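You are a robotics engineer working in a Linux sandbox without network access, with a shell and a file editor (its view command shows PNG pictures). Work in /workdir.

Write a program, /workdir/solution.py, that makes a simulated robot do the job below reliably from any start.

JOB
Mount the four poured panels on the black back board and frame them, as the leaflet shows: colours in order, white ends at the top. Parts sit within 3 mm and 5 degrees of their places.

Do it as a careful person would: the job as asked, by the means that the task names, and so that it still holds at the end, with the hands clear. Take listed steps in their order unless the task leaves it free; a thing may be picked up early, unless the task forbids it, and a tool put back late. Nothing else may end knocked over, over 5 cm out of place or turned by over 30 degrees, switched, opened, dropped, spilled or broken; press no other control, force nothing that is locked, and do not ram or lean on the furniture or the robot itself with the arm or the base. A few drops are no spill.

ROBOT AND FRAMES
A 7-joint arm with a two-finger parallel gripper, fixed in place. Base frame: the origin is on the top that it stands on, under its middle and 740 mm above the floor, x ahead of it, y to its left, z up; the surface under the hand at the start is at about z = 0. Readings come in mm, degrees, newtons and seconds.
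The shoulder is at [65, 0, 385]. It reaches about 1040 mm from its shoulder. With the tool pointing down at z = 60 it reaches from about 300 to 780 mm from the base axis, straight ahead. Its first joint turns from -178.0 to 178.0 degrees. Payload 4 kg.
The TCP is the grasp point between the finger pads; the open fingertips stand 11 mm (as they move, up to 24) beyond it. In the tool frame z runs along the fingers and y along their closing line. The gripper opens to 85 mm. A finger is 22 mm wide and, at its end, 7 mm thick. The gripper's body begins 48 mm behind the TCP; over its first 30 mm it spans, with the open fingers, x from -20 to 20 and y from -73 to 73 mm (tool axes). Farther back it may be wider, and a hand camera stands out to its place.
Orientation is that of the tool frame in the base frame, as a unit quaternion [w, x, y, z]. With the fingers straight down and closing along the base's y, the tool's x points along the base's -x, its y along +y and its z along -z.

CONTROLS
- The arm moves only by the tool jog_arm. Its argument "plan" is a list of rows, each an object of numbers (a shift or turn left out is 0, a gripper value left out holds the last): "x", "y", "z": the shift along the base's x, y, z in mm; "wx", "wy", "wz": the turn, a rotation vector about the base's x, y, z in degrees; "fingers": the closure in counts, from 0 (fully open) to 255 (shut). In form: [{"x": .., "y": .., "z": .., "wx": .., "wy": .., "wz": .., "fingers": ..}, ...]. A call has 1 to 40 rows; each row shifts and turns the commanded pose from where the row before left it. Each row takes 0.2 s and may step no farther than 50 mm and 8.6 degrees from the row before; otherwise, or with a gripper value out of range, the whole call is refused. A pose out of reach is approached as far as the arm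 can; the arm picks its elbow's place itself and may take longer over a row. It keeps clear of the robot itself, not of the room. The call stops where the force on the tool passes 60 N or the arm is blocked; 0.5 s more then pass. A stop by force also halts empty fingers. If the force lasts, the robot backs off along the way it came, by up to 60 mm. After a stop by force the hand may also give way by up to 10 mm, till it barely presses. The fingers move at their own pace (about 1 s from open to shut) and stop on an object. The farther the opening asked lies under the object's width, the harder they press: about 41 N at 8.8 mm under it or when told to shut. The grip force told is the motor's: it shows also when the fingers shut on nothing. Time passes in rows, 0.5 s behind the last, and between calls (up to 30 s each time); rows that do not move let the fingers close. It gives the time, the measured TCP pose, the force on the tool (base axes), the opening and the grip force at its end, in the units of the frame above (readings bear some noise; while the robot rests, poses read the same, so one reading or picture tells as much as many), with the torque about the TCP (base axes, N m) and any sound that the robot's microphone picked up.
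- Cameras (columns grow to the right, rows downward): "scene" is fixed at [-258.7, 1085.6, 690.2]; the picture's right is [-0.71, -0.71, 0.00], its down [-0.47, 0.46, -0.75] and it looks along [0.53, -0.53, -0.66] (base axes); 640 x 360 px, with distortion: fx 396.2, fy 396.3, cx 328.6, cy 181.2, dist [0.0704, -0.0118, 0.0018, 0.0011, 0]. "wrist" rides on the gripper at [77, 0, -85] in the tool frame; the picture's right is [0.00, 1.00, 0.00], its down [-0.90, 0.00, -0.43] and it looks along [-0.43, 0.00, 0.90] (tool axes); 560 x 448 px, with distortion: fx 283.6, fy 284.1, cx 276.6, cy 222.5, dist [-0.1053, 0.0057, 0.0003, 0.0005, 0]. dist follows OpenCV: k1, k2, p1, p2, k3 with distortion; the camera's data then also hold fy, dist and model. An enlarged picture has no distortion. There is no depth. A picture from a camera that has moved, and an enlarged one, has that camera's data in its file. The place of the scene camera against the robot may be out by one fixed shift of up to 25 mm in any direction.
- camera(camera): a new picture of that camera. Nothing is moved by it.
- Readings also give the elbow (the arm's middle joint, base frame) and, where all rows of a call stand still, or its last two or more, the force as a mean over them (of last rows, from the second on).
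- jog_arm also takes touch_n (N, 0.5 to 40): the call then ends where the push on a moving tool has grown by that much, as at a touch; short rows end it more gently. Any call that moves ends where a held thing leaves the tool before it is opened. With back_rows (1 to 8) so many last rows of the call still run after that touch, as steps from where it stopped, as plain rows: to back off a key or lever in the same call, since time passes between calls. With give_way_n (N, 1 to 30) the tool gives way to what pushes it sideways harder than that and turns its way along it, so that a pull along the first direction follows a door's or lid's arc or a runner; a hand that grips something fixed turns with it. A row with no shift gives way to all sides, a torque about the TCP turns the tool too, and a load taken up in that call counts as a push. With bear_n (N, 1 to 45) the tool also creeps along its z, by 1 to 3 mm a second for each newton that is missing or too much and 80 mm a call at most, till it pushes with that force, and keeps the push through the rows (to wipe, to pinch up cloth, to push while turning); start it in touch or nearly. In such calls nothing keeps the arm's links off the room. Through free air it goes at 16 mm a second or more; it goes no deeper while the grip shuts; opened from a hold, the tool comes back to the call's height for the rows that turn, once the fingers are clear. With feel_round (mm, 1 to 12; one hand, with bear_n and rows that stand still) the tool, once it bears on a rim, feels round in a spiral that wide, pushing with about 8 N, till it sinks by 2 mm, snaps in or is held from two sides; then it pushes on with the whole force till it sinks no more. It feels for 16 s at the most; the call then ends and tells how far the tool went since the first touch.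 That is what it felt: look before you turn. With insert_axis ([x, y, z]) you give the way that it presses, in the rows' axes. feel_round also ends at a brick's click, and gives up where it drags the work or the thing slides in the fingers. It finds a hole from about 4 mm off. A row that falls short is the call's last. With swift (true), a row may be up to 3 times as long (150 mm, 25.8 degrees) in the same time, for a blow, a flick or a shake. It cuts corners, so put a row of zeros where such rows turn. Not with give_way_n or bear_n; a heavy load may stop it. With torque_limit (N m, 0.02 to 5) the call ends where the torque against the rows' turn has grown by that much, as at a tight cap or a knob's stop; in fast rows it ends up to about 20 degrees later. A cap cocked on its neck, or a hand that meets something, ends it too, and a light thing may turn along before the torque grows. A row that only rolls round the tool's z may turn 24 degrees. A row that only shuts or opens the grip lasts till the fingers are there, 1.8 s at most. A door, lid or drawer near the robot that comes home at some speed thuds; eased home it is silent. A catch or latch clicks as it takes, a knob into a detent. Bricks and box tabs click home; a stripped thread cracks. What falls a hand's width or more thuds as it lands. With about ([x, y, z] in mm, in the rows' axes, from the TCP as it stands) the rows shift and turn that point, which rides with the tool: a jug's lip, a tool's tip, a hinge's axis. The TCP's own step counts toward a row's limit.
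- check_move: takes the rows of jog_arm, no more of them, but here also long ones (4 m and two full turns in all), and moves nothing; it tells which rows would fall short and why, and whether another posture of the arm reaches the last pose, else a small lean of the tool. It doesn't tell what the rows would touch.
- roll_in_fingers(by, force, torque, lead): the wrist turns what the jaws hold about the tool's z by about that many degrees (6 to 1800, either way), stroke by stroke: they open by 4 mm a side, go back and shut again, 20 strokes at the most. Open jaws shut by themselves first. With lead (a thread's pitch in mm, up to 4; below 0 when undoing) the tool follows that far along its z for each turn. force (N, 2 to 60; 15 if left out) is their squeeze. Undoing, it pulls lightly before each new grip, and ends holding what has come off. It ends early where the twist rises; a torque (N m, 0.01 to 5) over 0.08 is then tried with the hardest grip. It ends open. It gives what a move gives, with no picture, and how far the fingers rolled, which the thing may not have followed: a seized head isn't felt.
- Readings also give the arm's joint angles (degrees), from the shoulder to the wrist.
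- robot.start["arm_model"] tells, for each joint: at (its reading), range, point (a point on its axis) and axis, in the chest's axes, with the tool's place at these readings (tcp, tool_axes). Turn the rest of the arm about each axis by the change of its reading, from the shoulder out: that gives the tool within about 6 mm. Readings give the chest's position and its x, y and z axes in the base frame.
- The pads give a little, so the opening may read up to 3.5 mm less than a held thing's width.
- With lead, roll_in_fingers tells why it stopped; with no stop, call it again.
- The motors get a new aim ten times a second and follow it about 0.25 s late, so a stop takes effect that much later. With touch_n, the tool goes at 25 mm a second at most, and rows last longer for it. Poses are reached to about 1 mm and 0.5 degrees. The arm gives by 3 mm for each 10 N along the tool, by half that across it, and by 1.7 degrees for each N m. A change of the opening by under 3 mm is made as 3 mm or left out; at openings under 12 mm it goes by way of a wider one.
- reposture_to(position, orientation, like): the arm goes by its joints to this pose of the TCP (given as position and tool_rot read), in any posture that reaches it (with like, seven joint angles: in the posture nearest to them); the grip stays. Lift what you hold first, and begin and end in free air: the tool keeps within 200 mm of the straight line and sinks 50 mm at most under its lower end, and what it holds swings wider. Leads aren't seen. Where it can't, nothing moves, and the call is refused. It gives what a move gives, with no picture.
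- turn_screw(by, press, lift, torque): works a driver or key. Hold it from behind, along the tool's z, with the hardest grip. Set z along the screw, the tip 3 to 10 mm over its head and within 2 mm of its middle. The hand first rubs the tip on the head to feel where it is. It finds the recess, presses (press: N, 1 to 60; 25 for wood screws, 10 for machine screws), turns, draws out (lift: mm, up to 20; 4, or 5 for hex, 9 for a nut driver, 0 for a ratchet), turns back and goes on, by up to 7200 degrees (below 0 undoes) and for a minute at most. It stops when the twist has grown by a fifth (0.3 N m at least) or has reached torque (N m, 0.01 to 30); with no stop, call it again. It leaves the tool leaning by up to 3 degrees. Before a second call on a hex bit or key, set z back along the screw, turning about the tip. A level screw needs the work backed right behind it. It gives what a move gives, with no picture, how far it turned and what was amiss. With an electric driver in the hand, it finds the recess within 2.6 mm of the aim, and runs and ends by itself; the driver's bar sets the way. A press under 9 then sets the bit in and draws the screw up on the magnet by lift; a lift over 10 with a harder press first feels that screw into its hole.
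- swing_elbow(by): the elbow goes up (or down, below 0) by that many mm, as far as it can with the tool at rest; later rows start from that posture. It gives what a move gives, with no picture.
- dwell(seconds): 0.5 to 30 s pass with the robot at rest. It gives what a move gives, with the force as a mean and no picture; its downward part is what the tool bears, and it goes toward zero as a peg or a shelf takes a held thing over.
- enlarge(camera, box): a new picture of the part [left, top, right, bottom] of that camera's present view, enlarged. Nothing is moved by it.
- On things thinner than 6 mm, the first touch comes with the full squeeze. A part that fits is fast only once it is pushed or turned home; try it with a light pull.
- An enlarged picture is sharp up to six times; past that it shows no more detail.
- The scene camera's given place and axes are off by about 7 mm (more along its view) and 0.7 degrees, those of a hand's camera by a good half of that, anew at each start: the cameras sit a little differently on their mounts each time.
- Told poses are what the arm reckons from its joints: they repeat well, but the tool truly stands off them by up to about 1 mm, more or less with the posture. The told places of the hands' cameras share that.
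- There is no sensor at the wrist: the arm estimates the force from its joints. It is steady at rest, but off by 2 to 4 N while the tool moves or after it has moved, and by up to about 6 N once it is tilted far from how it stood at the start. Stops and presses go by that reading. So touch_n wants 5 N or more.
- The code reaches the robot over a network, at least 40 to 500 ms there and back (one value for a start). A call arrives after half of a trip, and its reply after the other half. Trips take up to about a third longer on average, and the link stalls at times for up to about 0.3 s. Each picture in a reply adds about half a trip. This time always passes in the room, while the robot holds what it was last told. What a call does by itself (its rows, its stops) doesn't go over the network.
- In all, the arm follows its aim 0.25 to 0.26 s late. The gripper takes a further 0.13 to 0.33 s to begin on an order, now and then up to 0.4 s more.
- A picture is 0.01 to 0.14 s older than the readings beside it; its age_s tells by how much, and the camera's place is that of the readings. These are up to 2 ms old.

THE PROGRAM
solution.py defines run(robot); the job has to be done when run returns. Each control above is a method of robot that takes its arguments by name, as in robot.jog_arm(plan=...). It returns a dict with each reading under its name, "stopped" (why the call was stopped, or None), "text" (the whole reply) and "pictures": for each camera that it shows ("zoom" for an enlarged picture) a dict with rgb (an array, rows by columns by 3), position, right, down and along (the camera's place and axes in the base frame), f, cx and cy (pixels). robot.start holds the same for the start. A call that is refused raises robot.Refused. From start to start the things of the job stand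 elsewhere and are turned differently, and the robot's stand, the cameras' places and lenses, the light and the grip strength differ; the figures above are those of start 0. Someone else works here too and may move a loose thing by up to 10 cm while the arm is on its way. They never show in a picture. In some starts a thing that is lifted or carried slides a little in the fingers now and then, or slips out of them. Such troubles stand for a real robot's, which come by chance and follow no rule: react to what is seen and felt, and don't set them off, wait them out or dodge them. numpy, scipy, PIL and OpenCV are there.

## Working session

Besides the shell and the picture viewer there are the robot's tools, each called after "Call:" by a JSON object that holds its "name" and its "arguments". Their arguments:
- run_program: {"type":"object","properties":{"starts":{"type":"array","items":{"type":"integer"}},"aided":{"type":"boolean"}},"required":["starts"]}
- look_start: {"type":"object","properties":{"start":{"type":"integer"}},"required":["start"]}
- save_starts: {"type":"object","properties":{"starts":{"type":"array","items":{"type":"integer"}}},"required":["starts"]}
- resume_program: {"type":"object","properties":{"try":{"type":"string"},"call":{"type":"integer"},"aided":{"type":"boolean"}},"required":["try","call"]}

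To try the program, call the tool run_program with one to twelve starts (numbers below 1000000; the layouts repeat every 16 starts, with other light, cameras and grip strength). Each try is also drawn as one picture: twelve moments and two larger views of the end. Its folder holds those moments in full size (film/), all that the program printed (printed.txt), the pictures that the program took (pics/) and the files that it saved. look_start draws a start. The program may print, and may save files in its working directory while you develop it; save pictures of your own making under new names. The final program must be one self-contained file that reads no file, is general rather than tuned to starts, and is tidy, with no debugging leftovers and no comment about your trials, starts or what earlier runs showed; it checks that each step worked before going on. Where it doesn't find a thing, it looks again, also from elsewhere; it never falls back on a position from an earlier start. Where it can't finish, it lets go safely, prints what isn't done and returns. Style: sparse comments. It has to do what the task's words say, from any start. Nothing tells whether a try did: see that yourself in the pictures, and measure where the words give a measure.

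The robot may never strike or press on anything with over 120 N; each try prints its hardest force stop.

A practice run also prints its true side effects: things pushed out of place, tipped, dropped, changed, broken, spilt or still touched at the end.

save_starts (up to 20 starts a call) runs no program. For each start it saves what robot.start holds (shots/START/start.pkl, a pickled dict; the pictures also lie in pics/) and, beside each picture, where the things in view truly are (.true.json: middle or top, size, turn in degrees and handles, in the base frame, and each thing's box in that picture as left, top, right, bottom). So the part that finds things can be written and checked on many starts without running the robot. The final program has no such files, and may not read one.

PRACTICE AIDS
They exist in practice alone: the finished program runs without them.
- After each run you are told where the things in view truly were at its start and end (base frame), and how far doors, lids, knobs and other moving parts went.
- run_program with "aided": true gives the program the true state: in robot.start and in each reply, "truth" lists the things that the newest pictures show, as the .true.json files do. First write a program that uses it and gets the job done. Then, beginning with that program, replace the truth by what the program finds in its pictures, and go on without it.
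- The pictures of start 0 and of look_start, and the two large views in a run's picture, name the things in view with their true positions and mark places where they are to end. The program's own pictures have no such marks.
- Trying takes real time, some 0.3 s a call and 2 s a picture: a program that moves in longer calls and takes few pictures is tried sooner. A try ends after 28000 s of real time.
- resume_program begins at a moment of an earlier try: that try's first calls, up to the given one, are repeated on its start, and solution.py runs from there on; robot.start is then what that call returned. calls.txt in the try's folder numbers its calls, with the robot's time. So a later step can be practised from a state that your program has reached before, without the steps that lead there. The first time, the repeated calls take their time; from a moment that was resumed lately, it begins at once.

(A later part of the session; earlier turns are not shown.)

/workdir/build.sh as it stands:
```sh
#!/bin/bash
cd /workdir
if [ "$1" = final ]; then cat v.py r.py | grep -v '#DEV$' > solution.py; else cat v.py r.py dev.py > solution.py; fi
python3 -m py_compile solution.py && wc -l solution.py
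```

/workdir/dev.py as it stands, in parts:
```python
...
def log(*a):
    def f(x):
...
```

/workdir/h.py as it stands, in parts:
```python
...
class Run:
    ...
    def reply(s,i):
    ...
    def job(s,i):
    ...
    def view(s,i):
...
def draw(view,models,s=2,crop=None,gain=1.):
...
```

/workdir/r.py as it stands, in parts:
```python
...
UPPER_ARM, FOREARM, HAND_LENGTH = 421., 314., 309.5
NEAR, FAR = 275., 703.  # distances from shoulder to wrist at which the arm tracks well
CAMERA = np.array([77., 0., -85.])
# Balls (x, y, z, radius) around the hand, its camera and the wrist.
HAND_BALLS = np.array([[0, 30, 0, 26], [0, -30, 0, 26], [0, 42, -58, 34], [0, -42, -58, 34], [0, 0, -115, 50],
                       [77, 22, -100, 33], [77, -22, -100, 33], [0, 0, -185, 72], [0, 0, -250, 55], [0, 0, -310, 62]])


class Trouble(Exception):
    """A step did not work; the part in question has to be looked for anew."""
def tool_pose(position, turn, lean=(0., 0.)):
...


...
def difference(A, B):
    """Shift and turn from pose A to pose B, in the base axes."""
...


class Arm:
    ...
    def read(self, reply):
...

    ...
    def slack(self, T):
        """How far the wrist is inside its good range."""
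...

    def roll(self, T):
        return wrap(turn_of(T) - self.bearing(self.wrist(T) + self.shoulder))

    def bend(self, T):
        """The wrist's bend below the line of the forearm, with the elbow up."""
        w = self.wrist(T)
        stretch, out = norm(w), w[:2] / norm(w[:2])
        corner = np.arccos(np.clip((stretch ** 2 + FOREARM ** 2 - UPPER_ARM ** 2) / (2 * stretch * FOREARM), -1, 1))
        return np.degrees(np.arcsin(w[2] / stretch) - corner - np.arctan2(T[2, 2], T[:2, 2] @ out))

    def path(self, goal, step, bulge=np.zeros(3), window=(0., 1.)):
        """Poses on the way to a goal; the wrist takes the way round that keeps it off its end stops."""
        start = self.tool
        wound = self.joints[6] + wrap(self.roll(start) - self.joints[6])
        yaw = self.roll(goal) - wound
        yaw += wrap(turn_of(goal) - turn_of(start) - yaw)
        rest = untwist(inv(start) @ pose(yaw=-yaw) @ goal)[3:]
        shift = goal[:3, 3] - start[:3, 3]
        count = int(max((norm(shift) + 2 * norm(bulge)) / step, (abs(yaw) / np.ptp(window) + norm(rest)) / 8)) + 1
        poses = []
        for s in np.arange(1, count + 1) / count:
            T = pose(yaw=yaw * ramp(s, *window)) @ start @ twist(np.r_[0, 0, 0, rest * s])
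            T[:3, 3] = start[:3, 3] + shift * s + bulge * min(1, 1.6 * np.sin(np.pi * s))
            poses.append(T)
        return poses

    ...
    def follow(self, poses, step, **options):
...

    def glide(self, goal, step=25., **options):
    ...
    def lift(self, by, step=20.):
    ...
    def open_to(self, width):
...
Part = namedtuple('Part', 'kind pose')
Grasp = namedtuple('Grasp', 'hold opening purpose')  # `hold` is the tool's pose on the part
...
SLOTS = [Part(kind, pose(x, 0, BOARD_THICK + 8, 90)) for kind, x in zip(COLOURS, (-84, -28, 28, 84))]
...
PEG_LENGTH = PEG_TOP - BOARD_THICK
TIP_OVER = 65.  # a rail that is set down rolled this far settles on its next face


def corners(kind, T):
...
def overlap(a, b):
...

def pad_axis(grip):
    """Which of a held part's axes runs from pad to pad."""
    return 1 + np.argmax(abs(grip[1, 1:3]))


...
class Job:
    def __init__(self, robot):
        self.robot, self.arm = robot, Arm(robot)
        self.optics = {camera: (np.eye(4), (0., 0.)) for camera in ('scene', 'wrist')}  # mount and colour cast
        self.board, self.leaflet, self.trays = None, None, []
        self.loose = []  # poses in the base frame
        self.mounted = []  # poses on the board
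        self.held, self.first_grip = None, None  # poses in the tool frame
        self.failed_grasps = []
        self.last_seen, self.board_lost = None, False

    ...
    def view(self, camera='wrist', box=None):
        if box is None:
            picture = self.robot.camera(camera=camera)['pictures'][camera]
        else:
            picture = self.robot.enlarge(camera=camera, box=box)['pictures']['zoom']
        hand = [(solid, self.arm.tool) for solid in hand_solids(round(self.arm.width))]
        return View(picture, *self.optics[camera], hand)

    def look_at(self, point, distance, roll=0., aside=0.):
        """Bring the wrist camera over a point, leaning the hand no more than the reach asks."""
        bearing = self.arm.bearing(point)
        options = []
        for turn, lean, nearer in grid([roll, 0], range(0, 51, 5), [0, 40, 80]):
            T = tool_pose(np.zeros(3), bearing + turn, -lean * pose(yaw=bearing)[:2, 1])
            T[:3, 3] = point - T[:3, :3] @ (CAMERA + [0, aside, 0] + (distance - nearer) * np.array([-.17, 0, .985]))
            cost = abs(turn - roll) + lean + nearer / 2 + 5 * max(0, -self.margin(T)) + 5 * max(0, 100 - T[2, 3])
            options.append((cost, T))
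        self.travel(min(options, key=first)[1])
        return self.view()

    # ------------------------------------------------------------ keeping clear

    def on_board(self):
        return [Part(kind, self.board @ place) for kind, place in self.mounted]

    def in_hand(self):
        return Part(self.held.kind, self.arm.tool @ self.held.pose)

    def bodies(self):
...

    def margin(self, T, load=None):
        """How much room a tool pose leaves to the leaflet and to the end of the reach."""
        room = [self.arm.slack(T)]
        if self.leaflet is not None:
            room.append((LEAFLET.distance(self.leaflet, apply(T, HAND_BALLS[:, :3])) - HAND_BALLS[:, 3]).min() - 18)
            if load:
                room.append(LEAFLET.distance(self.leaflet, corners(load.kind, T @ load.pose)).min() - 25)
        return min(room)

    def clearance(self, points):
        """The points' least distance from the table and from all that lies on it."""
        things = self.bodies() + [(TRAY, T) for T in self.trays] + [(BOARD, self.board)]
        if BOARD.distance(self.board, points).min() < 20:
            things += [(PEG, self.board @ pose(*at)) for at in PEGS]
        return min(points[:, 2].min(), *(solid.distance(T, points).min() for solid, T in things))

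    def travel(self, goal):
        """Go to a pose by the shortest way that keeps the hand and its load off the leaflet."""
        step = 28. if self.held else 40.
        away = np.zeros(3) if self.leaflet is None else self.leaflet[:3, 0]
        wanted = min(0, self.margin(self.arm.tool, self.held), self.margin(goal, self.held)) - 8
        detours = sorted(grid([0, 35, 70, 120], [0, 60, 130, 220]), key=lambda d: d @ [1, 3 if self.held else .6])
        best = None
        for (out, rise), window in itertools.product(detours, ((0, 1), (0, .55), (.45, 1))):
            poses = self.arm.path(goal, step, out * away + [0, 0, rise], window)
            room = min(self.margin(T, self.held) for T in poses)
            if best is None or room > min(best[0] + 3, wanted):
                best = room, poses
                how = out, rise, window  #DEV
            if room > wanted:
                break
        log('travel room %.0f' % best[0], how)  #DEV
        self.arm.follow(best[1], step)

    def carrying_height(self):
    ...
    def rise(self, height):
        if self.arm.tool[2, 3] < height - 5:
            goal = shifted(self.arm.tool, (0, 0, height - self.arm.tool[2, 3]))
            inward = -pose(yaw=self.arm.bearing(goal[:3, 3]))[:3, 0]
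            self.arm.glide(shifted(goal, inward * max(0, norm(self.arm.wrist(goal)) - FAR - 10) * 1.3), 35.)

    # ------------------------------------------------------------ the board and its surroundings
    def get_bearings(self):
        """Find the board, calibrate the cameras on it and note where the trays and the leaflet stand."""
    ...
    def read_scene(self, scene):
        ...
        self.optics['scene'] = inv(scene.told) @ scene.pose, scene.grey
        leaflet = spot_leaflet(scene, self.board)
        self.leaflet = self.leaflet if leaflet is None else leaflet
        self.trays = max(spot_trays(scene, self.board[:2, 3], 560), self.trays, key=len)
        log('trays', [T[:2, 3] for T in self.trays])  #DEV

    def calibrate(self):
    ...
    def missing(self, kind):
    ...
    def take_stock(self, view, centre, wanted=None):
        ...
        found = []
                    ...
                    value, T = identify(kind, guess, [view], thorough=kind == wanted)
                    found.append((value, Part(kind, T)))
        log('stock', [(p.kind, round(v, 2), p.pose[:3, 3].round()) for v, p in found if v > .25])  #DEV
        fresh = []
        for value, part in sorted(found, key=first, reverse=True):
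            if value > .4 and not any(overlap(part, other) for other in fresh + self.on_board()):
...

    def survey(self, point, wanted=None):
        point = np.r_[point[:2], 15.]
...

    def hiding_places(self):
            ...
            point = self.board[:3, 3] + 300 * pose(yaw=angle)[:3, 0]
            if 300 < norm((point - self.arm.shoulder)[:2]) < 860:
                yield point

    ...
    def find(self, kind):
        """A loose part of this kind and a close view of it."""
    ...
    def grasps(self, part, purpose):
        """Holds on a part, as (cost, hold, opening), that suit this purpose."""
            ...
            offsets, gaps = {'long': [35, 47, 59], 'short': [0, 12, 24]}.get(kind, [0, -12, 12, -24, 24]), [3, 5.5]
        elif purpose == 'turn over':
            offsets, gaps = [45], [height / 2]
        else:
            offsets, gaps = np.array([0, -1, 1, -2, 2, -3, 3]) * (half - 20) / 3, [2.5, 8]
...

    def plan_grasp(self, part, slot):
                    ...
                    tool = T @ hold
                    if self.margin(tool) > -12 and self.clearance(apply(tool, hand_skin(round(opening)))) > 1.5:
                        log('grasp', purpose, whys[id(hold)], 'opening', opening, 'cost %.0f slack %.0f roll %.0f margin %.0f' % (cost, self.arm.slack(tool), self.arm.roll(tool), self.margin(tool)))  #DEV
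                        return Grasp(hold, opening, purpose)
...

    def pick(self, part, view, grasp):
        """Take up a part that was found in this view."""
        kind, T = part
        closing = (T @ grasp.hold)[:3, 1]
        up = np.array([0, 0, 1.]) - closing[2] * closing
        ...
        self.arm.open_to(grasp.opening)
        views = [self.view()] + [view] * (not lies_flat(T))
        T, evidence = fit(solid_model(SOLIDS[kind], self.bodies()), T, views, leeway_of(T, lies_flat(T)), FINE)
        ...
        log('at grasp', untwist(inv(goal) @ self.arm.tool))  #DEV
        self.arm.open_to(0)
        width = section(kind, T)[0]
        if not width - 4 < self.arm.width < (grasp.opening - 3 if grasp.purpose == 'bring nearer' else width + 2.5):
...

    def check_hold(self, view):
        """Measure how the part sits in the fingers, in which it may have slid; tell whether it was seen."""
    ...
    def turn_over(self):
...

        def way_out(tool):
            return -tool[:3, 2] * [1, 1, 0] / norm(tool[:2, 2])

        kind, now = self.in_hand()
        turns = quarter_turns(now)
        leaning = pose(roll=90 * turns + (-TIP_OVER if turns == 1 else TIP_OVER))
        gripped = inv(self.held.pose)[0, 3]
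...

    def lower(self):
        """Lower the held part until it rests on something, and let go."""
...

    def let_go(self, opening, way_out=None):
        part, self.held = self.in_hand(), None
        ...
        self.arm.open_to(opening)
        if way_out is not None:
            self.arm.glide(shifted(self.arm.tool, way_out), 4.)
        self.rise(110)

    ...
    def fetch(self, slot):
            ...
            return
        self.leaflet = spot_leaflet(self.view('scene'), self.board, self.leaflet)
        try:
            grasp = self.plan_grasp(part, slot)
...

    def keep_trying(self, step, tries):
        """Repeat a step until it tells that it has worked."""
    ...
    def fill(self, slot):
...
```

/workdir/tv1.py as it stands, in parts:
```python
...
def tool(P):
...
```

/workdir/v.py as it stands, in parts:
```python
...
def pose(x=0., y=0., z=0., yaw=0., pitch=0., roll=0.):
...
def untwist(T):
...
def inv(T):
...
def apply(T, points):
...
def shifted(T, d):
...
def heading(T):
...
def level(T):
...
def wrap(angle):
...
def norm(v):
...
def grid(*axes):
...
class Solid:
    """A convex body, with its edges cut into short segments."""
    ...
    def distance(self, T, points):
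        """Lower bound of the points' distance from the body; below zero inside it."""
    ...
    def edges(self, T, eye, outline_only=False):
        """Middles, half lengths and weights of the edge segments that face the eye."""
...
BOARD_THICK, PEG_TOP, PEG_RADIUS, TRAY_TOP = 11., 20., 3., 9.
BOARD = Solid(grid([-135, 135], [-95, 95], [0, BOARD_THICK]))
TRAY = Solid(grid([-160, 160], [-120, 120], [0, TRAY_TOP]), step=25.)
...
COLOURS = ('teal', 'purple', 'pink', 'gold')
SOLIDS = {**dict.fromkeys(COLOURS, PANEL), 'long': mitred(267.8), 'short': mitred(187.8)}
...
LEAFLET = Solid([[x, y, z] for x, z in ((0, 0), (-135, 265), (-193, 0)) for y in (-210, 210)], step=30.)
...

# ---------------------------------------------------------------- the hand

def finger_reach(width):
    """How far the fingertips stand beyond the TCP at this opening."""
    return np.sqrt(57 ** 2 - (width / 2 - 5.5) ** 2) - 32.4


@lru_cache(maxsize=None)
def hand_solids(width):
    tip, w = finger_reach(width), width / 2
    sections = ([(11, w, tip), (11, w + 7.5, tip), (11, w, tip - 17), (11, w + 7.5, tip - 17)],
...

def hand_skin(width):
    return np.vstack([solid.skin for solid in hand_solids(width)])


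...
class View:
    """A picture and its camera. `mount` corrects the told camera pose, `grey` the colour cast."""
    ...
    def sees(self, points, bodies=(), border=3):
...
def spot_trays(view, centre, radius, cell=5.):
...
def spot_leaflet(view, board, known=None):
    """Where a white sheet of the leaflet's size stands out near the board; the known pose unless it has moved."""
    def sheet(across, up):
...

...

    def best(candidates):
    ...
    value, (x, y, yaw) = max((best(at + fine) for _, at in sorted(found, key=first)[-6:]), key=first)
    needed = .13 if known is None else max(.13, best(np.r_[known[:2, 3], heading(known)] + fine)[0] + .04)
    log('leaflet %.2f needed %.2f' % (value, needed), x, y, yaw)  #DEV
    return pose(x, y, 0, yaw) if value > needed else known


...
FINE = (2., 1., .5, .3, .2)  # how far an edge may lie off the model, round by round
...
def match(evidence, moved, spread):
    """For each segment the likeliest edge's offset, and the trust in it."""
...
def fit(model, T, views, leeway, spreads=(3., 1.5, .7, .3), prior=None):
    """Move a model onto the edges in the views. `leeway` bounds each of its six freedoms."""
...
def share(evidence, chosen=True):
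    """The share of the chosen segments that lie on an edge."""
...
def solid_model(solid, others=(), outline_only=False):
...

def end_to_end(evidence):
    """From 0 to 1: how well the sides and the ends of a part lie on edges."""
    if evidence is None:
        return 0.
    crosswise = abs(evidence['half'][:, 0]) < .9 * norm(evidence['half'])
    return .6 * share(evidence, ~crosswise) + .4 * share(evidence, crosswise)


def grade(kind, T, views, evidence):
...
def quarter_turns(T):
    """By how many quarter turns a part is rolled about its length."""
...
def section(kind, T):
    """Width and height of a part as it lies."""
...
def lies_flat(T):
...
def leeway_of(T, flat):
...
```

```bash
cd /workdir; sed -n 84,92p runs/013_start3/log.txt | cut -c1-200; sed -n 60,70p runs/013_start15/log.txt | cut -c1-200; cat > t.py <<'E'
from h import *
r=Run('013_start3'); q=Run('013_start15')
a=[draw(r.view(i),[],.8) for i in (41,47)]+[draw(q.view(i),[],.8) for i in (28,37)]
cv2.imwrite('t1.png',np.vstack([np.hstack(a[:2]),np.hstack(a[2:])])[...,::-1])
E
python3 t.py
```

```text
find teal grade 0.85 [398.68 629.82  16.36] yaw 1.1 slope 0.1
   #38 camera scene
leaflet 0.21 needed 0.25 177.70 366.88 0.00
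grasp mount (180.00, 12.00, -5.00, 0.00, 0.00, 3.00) opening 49.50 cost 15 slack 6 roll 116 margin 6
travel room 0 (0.00, 0.00, (0, 1))
   #39 jog 17  t 74.20 [384.8, 629.2, 119.2] F [-0.3, -0.4, -1.7] w 84.80 0.20 J [63, 70, -5, 37, 10, 69, 112] Ez 524  
   #40 jog 1  t 75.70 [384.9, 629.1, 119.1] F [-0.3, -0.8, -1.8] w 48.90 0.00 J [63, 70, -5, 37, 10, 69, 112] Ez 524  
   #41 camera wrist
hover [-0.51 -1.09 -0.06  0.   -0.   -0.15] share 0.87
stock ((teal, 0.85, [308. 603.  17.]), (teal, 0.46, [259. 597.  17.]), (purple, 0.91, [541. 530.  17.]), (purple, 0.36, [537. 478.  17.]), (pink, 0.88, [469. 653.  17.]), (pink, 0.63, [519. 647.   9.]
   #24 enlarge (190, 74, 361, 208)
find teal grade 0.89 [308.26 601.85  16.27] yaw 6.5 slope 0.0
   #25 camera scene
leaflet 0.20 needed 0.24 178.08 214.33 3.00
grasp mount (180.00, 0.00, 0.00, 0.00, 0.00, 3.00) opening 56.50 cost 6 slack 51 roll 119 margin 51
travel room 51 (0.00, 0.00, (0, 1))
   #26 jog 16  t 42.50 [308.2, 602.1, 119.4] F [0.9, 0.3, -0.2] w 85.30 0.00 J [58, 65, -24, 54, 24, 64, 106] Ez 561  
   #27 jog 1  t 43.90 [308.2, 602.0, 119.3] F [0.8, 0.3, -0.3] w 56.30 0.10 J [58, 65, -24, 54, 24, 64, 106] Ez 561  
   #28 camera wrist
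hover [ 0.02  0.49  1.27 -0.   -0.02 -0.06] share 0.94
```

View /workdir/t1.png

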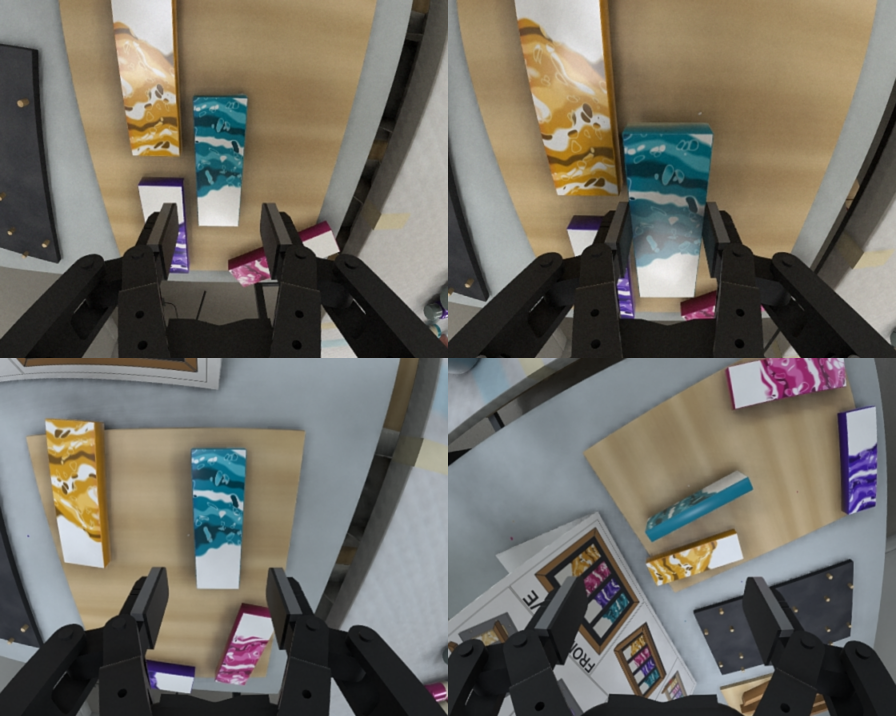

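```bash
cd /workdir; cat > t.py <<'E'
from h import *
import glob,os
rows=[]
for d in sorted(glob.glob('runs/013_*'))[:]:
    r=Run(os.path.basename(d)); last=None
    for line in r.log.split('\n'):
        m=re.match(r'find (\w+) grade (\S+) \[(.*?)\] yaw (\S+) slope (\S+)',line)
        if m: kind=m[1]; T=pose(*map(float,m[3].split()),float(m[4])); sl=float(m[5])
        m=re.match(r'\s+#(\d+) camera wrist',line)
        if m: last=int(m[1])
        if line.startswith('hover') and sl<1:
            v=r.view(last); out=[]
            for dx,dy in ((0,0),(12,0),(-25,0),(0,10),(0,22)):
                U,e=fit(solid_model(SOLIDS[kind]),T@pose(dx,dy),[v],leeway_of(T,True),FINE)
                cw=abs(e['half'][:,0])<.9*norm(e['half'])
                out.append('%.2f/%.2f(%2.0f)'%(share(e,~cw),share(e,cw),(e['weight']*cw).sum()))
            print(d[9:],kind.ljust(6),*out)
E
python3 t.py | awk 'NR%2==0'
```

```text
start10 purple 0.94/0.76(16) 0.91/0.33(16) 0.82/0.03(16) 0.16/0.62(15) 0.03/0.46(15)
start10 pink   0.95/0.77(10) 0.87/0.31(16) 0.72/0.38( 8) 0.10/0.63(10) 0.41/0.49(10)
start10 long   0.82/0.77( 3) 0.80/0.01( 4) 0.77/0.06( 3) 0.04/0.17( 3) 0.10/0.20( 3)
start10 short  0.79/0.72( 3) 0.74/0.01( 4) 0.65/0.07( 5) 0.05/0.08( 3) 0.35/0.02( 6)
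start12 teal   0.96/0.62(16) 0.95/0.31(16) 0.82/0.03( 6) 0.15/0.53(16) 0.07/0.43(15)
start12 pink   0.96/0.92( 8) 0.95/0.35( 8) 0.80/0.01( 8) 0.31/0.72( 8) 0.13/0.45( 8)
start12 gold   0.93/0.76( 6) 0.91/0.32(10) 0.76/0.12( 8) 0.13/0.72( 6) 0.06/0.54( 6)
start12 long   0.81/0.76( 3) 0.76/0.24( 3) 0.76/0.04( 4) 0.61/0.62( 3) 0.36/0.06( 3)
start12 short  0.75/0.69( 3) 0.74/0.06( 3) 0.65/0.10( 3) 0.50/0.51( 3) 0.26/0.26( 3)
start13 purple 0.92/0.80( 9) 0.88/0.26(16) 0.76/0.01( 5) 0.13/0.71( 9) 0.12/0.43( 9)
start13 gold   0.89/0.73(10) 0.85/0.29(16) 0.74/0.12( 8) 0.13/0.62(10) 0.09/0.45(10)
start13 long   0.67/0.64( 4) 0.65/0.09( 3) 0.62/0.08( 5) 0.24/0.04( 5) 0.48/0.07( 7)
start13 short  0.81/0.76( 4) 0.79/0.01( 4) 0.71/0.00( 4) 0.42/0.33( 4) 0.27/0.08( 3)
start14 purple 0.94/0.87( 6) 0.93/0.41( 5) 0.87/0.22(16) 0.09/0.55( 6) 0.06/0.38( 6)
start14 pink   0.96/0.81( 6) 0.92/0.33(11) 0.77/0.26( 8) 0.13/0.52( 6) 0.12/0.47( 6)
start14 long   0.83/0.76( 3) 0.83/0.76( 3) 0.75/0.01( 3) 0.07/0.10( 3) 0.05/0.18( 3)
start14 short  0.76/0.74( 3) 0.69/0.06( 3) 0.67/0.01( 4) 0.42/0.37( 3) 0.24/0.07( 3)
start14 short  0.77/0.75( 4) 0.71/0.03( 3) 0.68/0.02( 4) 0.52/0.39( 3) 0.34/0.04( 3)
start3 teal   0.96/0.70(16) 0.91/0.32(16) 0.87/0.22(10) 0.09/0.46(15) 0.10/0.26(15)
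start3 purple 0.95/0.88( 6) 0.87/0.43(10) 0.81/0.02( 8) 0.08/0.80( 6) 0.11/0.60( 6)
start3 pink   0.95/0.77(16) 0.88/0.34(16) 0.80/0.03(10) 0.12/0.59(15) 0.10/0.38(15)
start3 long   0.87/0.79( 3) 0.87/0.79( 3) 0.82/0.08( 1) 0.06/0.24( 3) 0.07/0.30( 2)
start3 short  0.82/0.75( 3) 0.76/0.08( 3) 0.68/0.01( 4) 0.59/0.48( 3) 0.34/0.05( 3)
start7 teal   0.92/0.79( 6) 0.91/0.35( 6) 0.84/0.22(16) 0.11/0.53( 9) 0.06/0.40( 8)
start7 pink   0.95/0.71( 9) 0.87/0.31(16) 0.78/0.14( 8) 0.10/0.71( 9) 0.13/0.40( 9)
start7 gold   0.89/0.84( 9) 0.88/0.17(10) 0.74/0.12( 8) 0.11/0.80( 9) 0.12/0.51( 6)
start7 long   0.74/0.72( 3) 0.71/0.20( 3) 0.65/0.16( 4) 0.34/0.18( 4) 0.22/0.09( 4)
start9 teal   0.96/0.83( 6) 0.94/0.48( 6) 0.86/0.20(16) 0.08/0.71( 6) 0.09/0.53( 6)
start9 purple 0.93/0.71(12) 0.92/0.31(16) 0.78/0.02( 5) 0.11/0.57(11) 0.05/0.39(11)
start9 gold   0.87/0.74( 6) 0.87/0.27(10) 0.74/0.12( 8) 0.13/0.62( 6) 0.23/0.37( 6)
start9 long   0.84/0.70( 2) 0.79/0.20( 2) 0.83/0.06( 2) 0.06/0.12( 2) 0.04/0.03( 2)
start9 short  0.89/0.73( 9) 0.86/0.06( 5) 0.85/0.27( 9) 0.25/0.35( 9) 0.27/0.06(10)
```

```bash
cd /workdir; cp r.py r_v2.py; cp v.py v_v2.py; python3 - <<'E'
import re
r=open('r.py').read(); v=open('v.py').read()
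def rep(s,a,b):
    assert s.count(a)==1,(s.count(a),a)
    return s.replace(a,b)

# ---- vision
v=rep(v,'''def hand_skin(width):
    return np.vstack([solid.skin for solid in hand_solids(width)])
''','''def hand_skin(width):
    return np.vstack([solid.skin for solid in (*hand_solids(width), CAMERA_BODY)])
''')
v=rep(v,'''# ---------------------------------------------------------------- the hand

''','''# ---------------------------------------------------------------- the hand

CAMERA = np.array([77., 0., -85.])
CAMERA_BODY = Solid(grid([55, 95], [-48, 48], [-110, -75]))
# Balls (x, y, z, radius) around the hand, its camera and the wrist.
HAND_BALLS = np.array([[0, 30, 0, 26], [0, -30, 0, 26], [0, 42, -58, 34], [0, -42, -58, 34], [0, 0, -115, 50],
                       [77, 22, -100, 33], [77, -22, -100, 33], [0, 0, -185, 72], [0, 0, -250, 55], [0, 0, -310, 62]])


''')
r=rep(r,'''CAMERA = np.array([77., 0., -85.])
# Balls (x, y, z, radius) around the hand, its camera and the wrist.
HAND_BALLS = np.array([[0, 30, 0, 26], [0, -30, 0, 26], [0, 42, -58, 34], [0, -42, -58, 34], [0, 0, -115, 50],
                       [77, 22, -100, 33], [77, -22, -100, 33], [0, 0, -185, 72], [0, 0, -250, 55], [0, 0, -310, 62]])
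''','')
v=rep(v,'''    """Where a white sheet of the leaflet's size stands out near the board; the known pose unless it has moved."""''',
'''    """Score and pose of the likeliest white sheet near the board, and the best score close to the known pose."""''')
v=rep(v,'''    needed = .13 if known is None else max(.13, best(np.r_[known[:2, 3], heading(known)] + fine)[0] + .04)
    log('leaflet %.2f needed %.2f' % (value, needed), x, y, yaw)  #DEV
    return pose(x, y, 0, yaw) if value > needed else known
''','''    return value, pose(x, y, 0, yaw), 0. if known is None else best(np.r_[known[:2, 3], heading(known)] + fine)[0]
''')
v=rep(v,'''def end_to_end(evidence):
    """From 0 to 1: how well the sides and the ends of a part lie on edges."""
    if evidence is None:
        return 0.
    crosswise = abs(evidence['half'][:, 0]) < .9 * norm(evidence['half'])
    return .6 * share(evidence, ~crosswise) + .4 * share(evidence, crosswise)
''','''def at_ends(evidence):
    return abs(evidence['half'][:, 0]) < .9 * norm(evidence['half'])


def end_to_end(evidence):
    """From 0 to 1: how well the sides and the ends of a part lie on edges in the first view."""
    if evidence is None:
        return 0.
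    ends, chosen = at_ends(evidence), evidence['view'] == 0
    return .6 * share(evidence, chosen & ~ends) + .4 * share(evidence, chosen & ends)
''')
v=rep(v,'''    crosswise = abs(evidence['half'][:, 0]) < .9 * norm(evidence['half'])
    ends = [share(evidence, crosswise & (side * evidence['mid'][:, 0] > 0)) for side in (-1, 1)]
    value = .5 * share(evidence, ~crosswise) + .15 * max(ends) + .35 * min(ends)
''','''    ends = [share(evidence, at_ends(evidence) & (side * evidence['mid'][:, 0] > 0)) for side in (-1, 1)]
    value = .5 * share(evidence, ~at_ends(evidence)) + .15 * max(ends) + .35 * min(ends)
''')

# ---- arm
r=rep(r,'''    def roll(self, T):
''','''    def drawn_in(self, T, limit):
        """The pose moved level toward the robot until the wrist is no farther than this from the shoulder."""
        wrist = self.wrist(T)
        allowed = np.sqrt(max(limit ** 2 - wrist[2] ** 2, 1))
        return shifted(T, wrist * [-1, -1, 0] * max(0, 1 - allowed / norm(wrist[:2])))

    def roll(self, T):
''')
r=rep(r,'''        poses = []
        for s in np.arange(1, count + 1) / count:''','''        limit = max(FAR, norm(self.wrist(start)), norm(self.wrist(goal)))
        poses = []
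        for s in np.arange(1, count + 1) / count:''')
r=rep(r,'''            poses.append(T)
        return poses''','''            poses.append(self.drawn_in(T, limit))
        return poses''')
r=rep(r,'''            goal = shifted(self.arm.tool, (0, 0, height - self.arm.tool[2, 3]))
            inward = -pose(yaw=self.arm.bearing(goal[:3, 3]))[:3, 0]
            self.arm.glide(shifted(goal, inward * max(0, norm(self.arm.wrist(goal)) - FAR - 10) * 1.3), 35.)
''','''            goal = shifted(self.arm.tool, (0, 0, height - self.arm.tool[2, 3]))
            self.arm.glide(self.arm.drawn_in(goal, FAR + 12), 35.)
''')
r=rep(r,'''TIP_OVER = 65.  # a rail that is set down rolled this far settles on its next face
''','')
r=rep(r,'''        self.board, self.leaflet, self.trays = None, None, []
''','''        self.board, self.trays = None, []
        self.leaflet, self.leaflet_score = None, 0.
''')
r=rep(r,'''        hand = [(solid, self.arm.tool) for solid in hand_solids(round(self.arm.width))]
        return View(picture, *self.optics[camera], hand)
''','''        blockers = [(solid, self.arm.tool) for solid in hand_solids(round(self.arm.width))]
        if camera == 'wrist' and self.leaflet is not None:
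            blockers.append((LEAFLET, self.leaflet))
        return View(picture, *self.optics[camera], blockers)
''')
a=r.index('    def look_at('); b=r.index('    # ------------------------------------------------------------ keeping clear')
r=r[:a]+'''    def look_at(self, point, distance, roll=0., aside=0.):
        """Bring the wrist camera over a point, or as near to that as the reach and the surroundings allow."""
        inward = np.zeros(3)
        if self.leaflet is not None:
            inward = (self.board[:3, 3] + 100 * self.leaflet[:3, 0] - point) * [1, 1, 0]
        options = []
        for back in (0, 50, 100, 160):
            aim = point + inward * back / max(norm(inward), 160)
            bearing = self.arm.bearing(aim)
            base = .7 * back + 2 * max(0, self.astray(aim) - 30)
            for turn, lean, nearer in grid([roll, 0], range(0, 51, 5), [0, 40, 80]):
                T = tool_pose(np.zeros(3), bearing + turn, -lean * pose(yaw=bearing)[:2, 1])
                T[:3, 3] = aim - T[:3, :3] @ (CAMERA + [0, aside, 0] + (distance - nearer) * np.array([-.17, 0, .985]))
                lacking = max(0, -self.margin(T)) + max(0, 100 - T[2, 3])
                options.append((base + abs(turn - roll) + lean + nearer / 2 + 8 * lacking, T))
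        self.travel(min(options, key=first)[1])
        return self.view()

'''+r[b:]
r=rep(r,'''    def margin(self, T, load=None):''','''    def supports(self):
        return [(TRAY, T) for T in self.trays] + [(BOARD, self.board)]

    def astray(self, point):
        """How far a point lies outside the trays and the board."""
        if len(self.trays) < 2:
            return 0.
        return min(solid.distance(T, [*point[:2], 5]) for solid, T in self.supports())

    def is_open_table(self, point):
        """Whether a part can lie here: near the trays or the board, and not under the leaflet."""
        return self.astray(point) < 130 and (self.leaflet is None or LEAFLET.distance(self.leaflet, point) > 12)

    def margin(self, T, load=None):''')
r=rep(r,"things = self.bodies() + [(TRAY, T) for T in self.trays] + [(BOARD, self.board)]","things = self.bodies() + self.supports()")
r=rep(r,'''        wanted = min(0, self.margin(self.arm.tool, self.held), self.margin(goal, self.held)) - 8
''','''        wanted = min(0, self.margin(self.arm.tool, self.held), max(-14, self.margin(goal, self.held))) - 8
''')
r=rep(r,'''        self.arm.follow(best[1], step)
''','''        if best[0] < wanted - 8:
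            raise Trouble('there is no way past the leaflet')
        self.arm.follow(best[1], step)
        if norm(goal[:3, 3] - self.arm.tool[:3, 3]) > 25:
            raise Trouble('the arm fell short')
''')
r=rep(r,'''        leaflet = spot_leaflet(scene, self.board)
        self.leaflet = self.leaflet if leaflet is None else leaflet
        self.trays = max(spot_trays(scene, self.board[:2, 3], 560), self.trays, key=len)
        log('trays', [T[:2, 3] for T in self.trays])  #DEV
''','''        self.leaflet_score = 0.
        self.watch_leaflet(scene)
        self.trays = max(spot_trays(scene, self.board[:2, 3], 560), self.trays, key=len)
        log('trays', [T[:2, 3] for T in self.trays])  #DEV

    def watch_leaflet(self, scene):
        """Keep the clearest sighting of the leaflet, unless it has plainly moved."""
        score, T, stayed = spot_leaflet(scene, self.board, self.leaflet if self.leaflet_score else None)
        log('leaflet %.2f stayed %.2f best %.2f' % (score, stayed, self.leaflet_score), T[:2, 3], heading(T))  #DEV
        if score > max(.13, min(self.leaflet_score, stayed + .06)):
            self.leaflet, self.leaflet_score = T, score
''')
r=rep(r,"        self.leaflet = spot_leaflet(self.view('scene'), self.board, self.leaflet)\n","        self.watch_leaflet(self.view('scene'))\n")
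a=r.index("        fresh = []\n"); b=r.index('    def survey(')
r=r[:a]+'''        found = [part for value, part in sorted(found, key=first, reverse=True) if value > .4]
        found += [part for part in self.loose
                  if norm(part.pose[:2, 3] - centre[:2]) > 150 or not view.sees(corners(*part)).all()]
        self.loose = []
        for part in found:
            lacking = sum(other.kind == part.kind for other in self.loose) < self.missing(part.kind)
            if lacking and not any(overlap(part, other) for other in self.loose + self.on_board()):
                self.loose.append(part)

'''+r[b:]
r=rep(r,'''                    found.append((value, Part(kind, T)))
''','''                    if T[2, 3] > 0 and self.is_open_table(T[:3, 3]):
                        found.append((value + .1 * (kind == wanted), Part(kind, T)))
''')
r=rep(r,"            if 300 < norm((point - self.arm.shoulder)[:2]) < 860:\n","            if 300 < norm((point - self.arm.shoulder)[:2]) < 860 and self.is_open_table(point):\n")

# ---- pick
a=r.index("        views = [self.view()] + [view] * (not lies_flat(T))"); b=r.index("        self.arm.open_to(0)\n        width = section")
r=r[:a]+'''        T = look_again(T)
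        self.arm.glide(shifted(T @ grasp.hold, 25 * up))
        T = look_again(T)
        goal = T @ grasp.hold
        self.arm.glide(goal, 5., touch_n=8)
        short = max(0, self.arm.tool[2, 3] - goal[2, 3])
        if short > 5:
            raise Trouble('the fingers met something')
        if norm(difference(self.arm.tool, goal)) > 2:
            self.arm.glide(shifted(goal, (0, 0, 2 * short)), 3.)
        log('at grasp', untwist(inv(goal) @ self.arm.tool))  #DEV
        T = look_again(T)
'''+r[b:]
r=rep(r,'''        """Take up a part that was found in this view."""
        kind, T = part
''','''        """Take up a part that was found in this view, checking on the way down that it has not been moved."""
        def look_again(T):
            views = [self.view()] + [view] * (not lies_flat(T))
            T, evidence = fit(solid_model(SOLIDS[kind], self.bodies()), T, views, leeway_of(T, lies_flat(T)), FINE)
            log('hover', untwist(inv(part.pose) @ T), 'share %.2f' % end_to_end(evidence))  #DEV
            if end_to_end(evidence) < (.52 if grasp.purpose == 'mount' else .38):
                raise Trouble('the part has been moved')
            return T

        kind, T = part
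''')
open('r.py','w').write(r); open('v.py','w').write(v)
E
grep -n "def set_down" r.py
```

```text
593:    def set_down(self):
```

```bash
cd /workdir; python3 - <<'E'
r=open('r.py').read()
def rep(s,a,b):
    assert s.count(a)==1,(s.count(a),a)
    return s.replace(a,b)
a=r.index('    def set_down(self):'); b=r.index('    def lower(self):')
r=r[:a]+'''    def free_spot(self, load, options, hand_is_free):
        """The cheapest of these (cost, pose) places that has room for a held part and for the hand, or None."""
        def total(option):
            tool = option[1] @ inv(load.pose)
            bend = self.arm.bend(tool)
            return option[0] + max(0, 25 - bend, bend - 95) + max(0, abs(self.arm.roll(tool)) - 115)

        others = self.bodies() + [(BOARD, self.board)]
        for cost, T in sorted(options, key=total):
            tool, skin = T @ inv(load.pose), apply(T, SOLIDS[load.kind].skin)
            if (self.margin(tool, load) > 0 and all(solid.distance(U, skin).min() > 22 for solid, U in others)
                    and hand_is_free(tool)):
                log('spot cost %.0f' % total((cost, T)), T[:3, 3], heading(T), 'bend %.0f roll %.0f' % (self.arm.bend(tool), self.arm.roll(tool)), 'wrist', self.arm.wrist(tool) + self.arm.shoulder)  #DEV
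                return T

    def carry_over(self, T):
        if T is None:
            raise Trouble('there is no free spot for the part')
        height = self.carrying_height() + 3 - corners(self.held.kind, T)[:, 2].min()
        self.travel(shifted(T, (0, 0, height)) @ inv(self.held.pose))

    def set_down(self):
        """Lay the held part on a free spot of a tray where the upright hand reaches it."""
        def hand_is_free(tool):
            return self.clearance(apply(tool, hand_skin(round(self.arm.width + 14)))) > 0

        kind, now = self.in_hand()
        lying = pose(z=TRAY_TOP + section(kind, now)[1] / 2, roll=90 * quarter_turns(now))
        options = []
        for tray in self.trays:
            for x, y, yaw in grid(range(-140, 141, 20), range(-100, 101, 20), range(0, 360, 15)):
                on_tray = pose(x, y, 0, yaw) @ lying
                overhang = (abs(corners(kind, on_tray)[:, :2]) - [150, 110]).max()
                if overhang < (0 if kind in COLOURS else 25):
                    T = tray @ on_tray
                    cost = .05 * norm(T[:3, 3] - now[:3, 3]) + .1 * abs(wrap(heading(T) - heading(now)))
                    cost += .3 * max(0, overhang) + max(0, 25 - self.arm.slack(tool_pose(T[:3, 3] + [0, 0, 16], 0)))
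                    options.append((cost, T))
        self.carry_over(self.free_spot(self.held, options, hand_is_free))
        self.check_hold(self.view())
        self.lower()

    def tipping_spot(self, load, now):
        """Where to set a part down rolled, with the fingers beyond a tray's edge, so that it falls on its next face."""
        def hand_is_free(tool):
            skin = hand_skin(round(width + 8))
            return all(self.clearance(apply(shifted(tool, back * way_out(tool)), skin)) > -2 for back in (0, 20, 40))

        kind, turns, gripped = load.kind, quarter_turns(now), inv(load.pose)[0, 3]
        width, height = section(kind, now)
        angle = max(55, np.degrees(np.arctan2(width, height)) + 11)
        leaning = pose(yaw=0 if gripped > 0 else 180, roll=90 * turns + (-angle if turns == 1 else angle))
        leaning = pose(-abs(gripped), 0, TRAY_TOP - corners(kind, leaning)[:, 2].min()) @ leaning
        bearings = [self.arm.bearing(T[:3, 3]) for T in self.trays + [self.board]]
        options = []
        for tray, side in itertools.product(self.trays, range(0, 360, 90)):
            depth, breadth = (120, 160) if side % 180 else (160, 120)
            for along, skew in grid(range(-breadth, breadth + 1, 20), range(-45, 46, 15)):
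                on_tray = pose(yaw=side) @ pose(depth + 20, along, 0, skew) @ leaning
                T = tray @ on_tray
                # The arm stays between the trays: nothing is known of the room beyond them.
                between = min(bearings) < self.arm.bearing(self.arm.wrist(T @ inv(load.pose)) + self.arm.shoulder) < max(bearings)
                if between and (abs(on_tray[:2, 3]) < [150, 110]).all():
                    options.append((.03 * norm(T[:3, 3] - now[:3, 3]) + .2 * abs(skew), T))
        return self.free_spot(load, options, hand_is_free)

    def turn_over(self):
        now = self.in_hand().pose
        T = self.tipping_spot(self.held, now)
        if T is not None:
            self.carry_over(level(T) @ pose(roll=90 * quarter_turns(now)))
        self.carry_over(T)
        self.check_hold(self.view())
        self.arm.lift(TRAY_TOP + 6 - corners(*self.in_hand())[:, 2].min(), 10.)
        self.arm.glide(shifted(self.arm.tool, (0, 0, TRAY_TOP - 1 - corners(*self.in_hand())[:, 2].min())), 1.5, touch_n=6)
        self.let_go(self.arm.width + 8, 40 * way_out(self.arm.tool))

'''+r[b:]
r=rep(r,'''def pad_axis(grip):''','''def way_out(tool):
    """The level direction in which a leaning hand backs away."""
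    return -tool[:3, 2] * [1, 1, 0] / norm(tool[:2, 2])


def pad_axis(grip):''')
r=rep(r,"    def let_go(self, opening, way_out=None):","    def let_go(self, opening, retreat=None):")
r=rep(r,'''        if way_out is not None:
            self.arm.glide(shifted(self.arm.tool, way_out), 4.)''','''        if retreat is not None:
            self.arm.glide(shifted(self.arm.tool, retreat), 4.)''')
r=rep(r,"            offsets, gaps = [45], [height / 2]\n","            offsets, gaps, pitches = [45], [height / 2], [0, -10, 10]\n")
r=rep(r,'''                    if self.margin(tool) > -12 and self.clearance(apply(tool, hand_skin(round(opening)))) > 1.5:
''','''                    if (self.margin(tool) > -12 and self.clearance(apply(tool, hand_skin(round(opening)))) > 1.5
                            and (purpose != 'turn over' or self.tipping_spot(Part(kind, inv(hold)), T) is not None)):
''')
r=rep(r,'''        kind, T = part
        for purpose, least_slack in''','''        kind, T = part
        if kind in COLOURS and quarter_turns(T) == 2:
            raise Trouble('a panel lies face down')
        for purpose, least_slack in''')
open('r.py','w').write(r)
E
./build.sh; cat > t.py <<'E'
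from h import *
import glob,os,time
import h
for d in sorted(glob.glob('runs/01[13]_*')):
    r=Run(os.path.basename(d)); j=r.job(0)
    m=re.findall(r'^trays \((.*)\)',r.log,re.M)
    if not m: continue
    scene=View(r.reply(0)['pictures']['scene'])
    sv=sys.stdout; h._LOG=open('/dev/null','w')
    j.read_scene(scene)
    print(d,[round(j.arm.bearing(T[:3,3])) for T in j.trays],round(j.arm.bearing(j.board[:3,3])))
    h._LOG=sv
    for kind,turns in (('long',1),('long',3)):
        T=j.trays[0]@pose(0,0,17,0,0,90*turns)
        for cost,hold,op in j.grasps(Part(kind,T),'turn over'):
            if j.why[2]==0:
                t=time.time(); U=j.tipping_spot(Part(kind,inv(hold)),T)
                if U is None: print('none %.1fs'%(time.time()-t))
E
python3 t.py
```

```text
1575 solution.py
runs/013_start10 [1, 52] 33
spot cost 4 [615.09 -29.92  22.29] 0.00 bend 92 roll -24 wrist [660.09 273.41 161.71]
spot cost 23 [640.09 470.08  22.29] 180.00 bend 17 roll -15 wrist [685.09 166.75 161.71]
spot cost 23 [640.09 470.08  22.29] 0.00 bend 17 roll -15 wrist [685.09 166.75 161.71]
spot cost 4 [615.09 -29.92  22.29] 180.00 bend 92 roll -24 wrist [660.09 273.41 161.71]
runs/013_start12 [14, 63] 48
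spot cost 4 [538.63  21.44  22.29] -3.00 bend 92 roll -34 wrist [599.45 322.   161.71]
spot cost 8 [266.91  -4.37  22.29] -3.00 bend 51 roll 118 wrist [237.85 300.89 161.71]
spot cost 8 [266.91  -4.37  22.29] 177.00 bend 51 roll 118 wrist [237.85 300.89 161.71]
spot cost 4 [538.63  21.44  22.29] 177.00 bend 92 roll -34 wrist [599.45 322.   161.71]
runs/013_start13 [44, 94] 62
spot cost 37 [484.52 646.94  22.29] 105.00 bend -3 roll 26 wrist [179.88 611.9  161.71]
spot cost 111 [109.   640.55  22.29] -174.00 bend -71 roll -64 wrist [185.46 343.59 161.71]
spot cost 111 [109.   640.55  22.29] 6.00 bend -71 roll -64 wrist [185.46 343.59 161.71]
spot cost 37 [484.52 646.94  22.29] -75.00 bend -3 roll 26 wrist [179.88 611.9  161.71]
runs/013_start14 [-7, 57] 19
spot cost 21 [747.62  73.3   22.29] 45.00 bend 9 roll 13 wrist [564.95 319.61 161.71]
spot cost 16 [423.36 386.14  22.29] -138.00 bend 84 roll 24 wrist [659.77 190.84 161.71]
spot cost 16 [423.36 386.14  22.29] 42.00 bend 84 roll 24 wrist [659.77 190.84 161.71]
spot cost 20 [272.14 202.89  22.29] 132.00 bend 100 roll -87 wrist [527.67 372.41 161.71]
runs/013_start15 [1, 60] 40
spot cost 4 [535.08   7.33  22.29] 0.00 bend 84 roll -31 wrist [580.08 310.66 161.71]
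spot cost 18 [535.52 486.51  22.29] -159.00 bend 54 roll 2 wrist [686.23 219.46 161.71]
spot cost 18 [535.52 486.51  22.29] 21.00 bend 54 roll 2 wrist [686.23 219.46 161.71]
spot cost 4 [535.08   7.33  22.29] 180.00 bend 84 roll -31 wrist [580.08 310.66 161.71]
runs/013_start3 [11, 61] 46
spot cost 4 [514.7   60.88  22.29] 0.00 bend 91 roll -36 wrist [559.7  364.21 161.71]
spot cost 18 [536.23 529.23  22.29] -165.00 bend 30 roll -8 wrist [658.21 247.89 161.71]
spot cost 18 [536.23 529.23  22.29] 15.00 bend 30 roll -8 wrist [658.21 247.89 161.71]
spot cost 4 [514.7   60.88  22.29] 180.00 bend 91 roll -36 wrist [559.7  364.21 161.71]
runs/013_start7 [44, 94] 62
spot cost 37 [471.06 642.11  22.29] 105.00 bend -4 roll 25 wrist [166.42 607.07 161.71]
spot cost 20 [126.91 636.61  22.29] -120.00 bend 51 roll 4 wrist [412.1  523.92 161.71]
spot cost 20 [126.91 636.61  22.29] 60.00 bend 51 roll 4 wrist [412.1  523.92 161.71]
spot cost 37 [471.06 642.11  22.29] -75.00 bend -4 roll 25 wrist [166.42 607.07 161.71]
runs/013_start9 [43, 94] 62
spot cost 42 [483.08 626.24  22.29] 105.00 bend -8 roll 26 wrist [178.44 591.2  161.71]
spot cost 21 [123.93 640.74  22.29] -120.00 bend 50 roll 3 wrist [409.12 528.05 161.71]
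spot cost 21 [123.93 640.74  22.29] 60.00 bend 50 roll 3 wrist [409.12 528.05 161.71]
spot cost 42 [483.08 626.24  22.29] -75.00 bend -8 roll 26 wrist [178.44 591.2  161.71]
```

```bash
cd /workdir; python3 - <<'E'
r=open('r.py').read()
def rep(s,a,b):
    assert s.count(a)==1,(s.count(a),a)
    return s.replace(a,b)
a=r.index('    def bend(self, T):'); b=r.index('    def path(')
r=r[:a]+'''    def bend(self, T):
        """The angle between forearm and tool with the elbow up; below zero where the wrist would have to flip."""
        w = self.wrist(T)
        stretch = norm(w)
        corner = np.arccos(np.clip((stretch ** 2 + FOREARM ** 2 - UPPER_ARM ** 2) / (2 * stretch * FOREARM), -1, 1))
        forearm = pose(yaw=self.bearing(w + self.shoulder), pitch=np.degrees(corner - np.arcsin(w[2] / stretch)))
        along, aside, up = T[:3, 2] @ forearm[:3, :3]
        return np.degrees(np.arccos(along)) * np.sign(.2 * abs(aside) - up)

'''+r[b:]
open('r.py','w').write(r)
E
./build.sh; python3 t.py | cut -c1-100 | awk '/runs/{print; n=0; next} {if(n++<2)print}'
cat >> dev.py <<'E'
E
cat > dev_tip.py <<'E'

# ---- dev test: tip a rail over, then mount it
def _work(self):
    self.keep_trying(lambda: self.get_bearings() or True, 2)
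    for tray in sorted(self.trays, key=lambda T: self.arm.bearing(T[:3, 3])):
        self.keep_trying(lambda: self.survey(tray[:3, 3]) or True, 2)
    def tip(kind):
        part, view = self.find(kind)
        for cost, hold, opening in sorted(self.grasps(part, 'turn over'), key=lambda g: g[0] + abs(self.arm.roll(part.pose @ g[1])) * .1):
            tool = part.pose @ hold
            if self.margin(tool) > 0 and self.clearance(apply(tool, hand_skin(round(opening)))) > 1.5 and self.tipping_spot(Part(kind, inv(hold)), part.pose) is not None:
                break
        self.pick(part, view, Grasp(hold, opening, 'turn over'))
        self.turn_over()
        return True
    for kind, slot in (('long', SLOTS[4]), ('teal', SLOTS[0]), ('short', SLOTS[6])):
        if kind == 'teal': continue
        log('===== TIP', kind)
        self.keep_trying(lambda: tip(kind), 3)
        log('=====', kind)
        self.keep_trying(lambda: self.fill(slot), 6)
Job.work = _work
E
cat v.py r.py dev.py dev_tip.py > solution.py
```

```text
1577 solution.py
runs/013_start10 [1, 52] 33
spot cost 4 [615.09 -29.92  22.29] 0.00 bend 91 roll -24 wrist [660.09 273.41 161.71]
spot cost 15 [640.09 470.08  22.29] 180.00 bend 63 roll -15 wrist [685.09 166.75 161.71]
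runs/013_start12 [14, 63] 48
spot cost 4 [539.68  41.42  22.29] -3.00 bend 94 roll -35 wrist [600.49 341.97 161.71]
spot cost 8 [266.91  -4.37  22.29] -3.00 bend 55 roll 118 wrist [237.85 300.89 161.71]
runs/013_start13 [44, 94] 62
spot cost 8 [504.52 646.94  22.29] 105.00 bend 54 roll 28 wrist [199.88 611.9  161.71]
spot cost 113 [109.   640.55  22.29] -174.00 bend -73 roll -64 wrist [185.46 343.59 161.71]
runs/013_start14 [-7, 57] 19
spot cost 4 [804.19  16.73  22.29] 45.00 bend 59 roll 20 wrist [621.52 263.04 161.71]
spot cost 16 [423.36 386.14  22.29] -138.00 bend 86 roll 24 wrist [659.77 190.84 161.71]
runs/013_start15 [1, 60] 40
spot cost 4 [535.08   7.33  22.29] 0.00 bend 86 roll -31 wrist [580.08 310.66 161.71]
spot cost 15 [534.87 478.04  22.29] -174.00 bend 63 roll -12 wrist [611.33 181.08 161.71]
runs/013_start3 [11, 61] 46
spot cost 4 [514.7   60.88  22.29] 0.00 bend 91 roll -36 wrist [559.7  364.21 161.71]
spot cost 15 [534.7  520.88  22.29] 180.00 bend 58 roll -23 wrist [579.7  217.55 161.71]
runs/013_start7 [44, 94] 62
spot cost 8 [491.06 642.11  22.29] 105.00 bend 54 roll 27 wrist [186.42 607.07 161.71]
spot cost 20 [126.91 636.61  22.29] -120.00 bend 74 roll 4 wrist [412.1  523.92 161.71]
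runs/013_start9 [43, 94] 62
spot cost 8 [503.08 626.24  22.29] 105.00 bend 54 roll 28 wrist [198.44 591.2  161.71]
spot cost 21 [123.93 640.74  22.29] -120.00 bend 74 roll 3 wrist [409.12 528.05 161.71]
```

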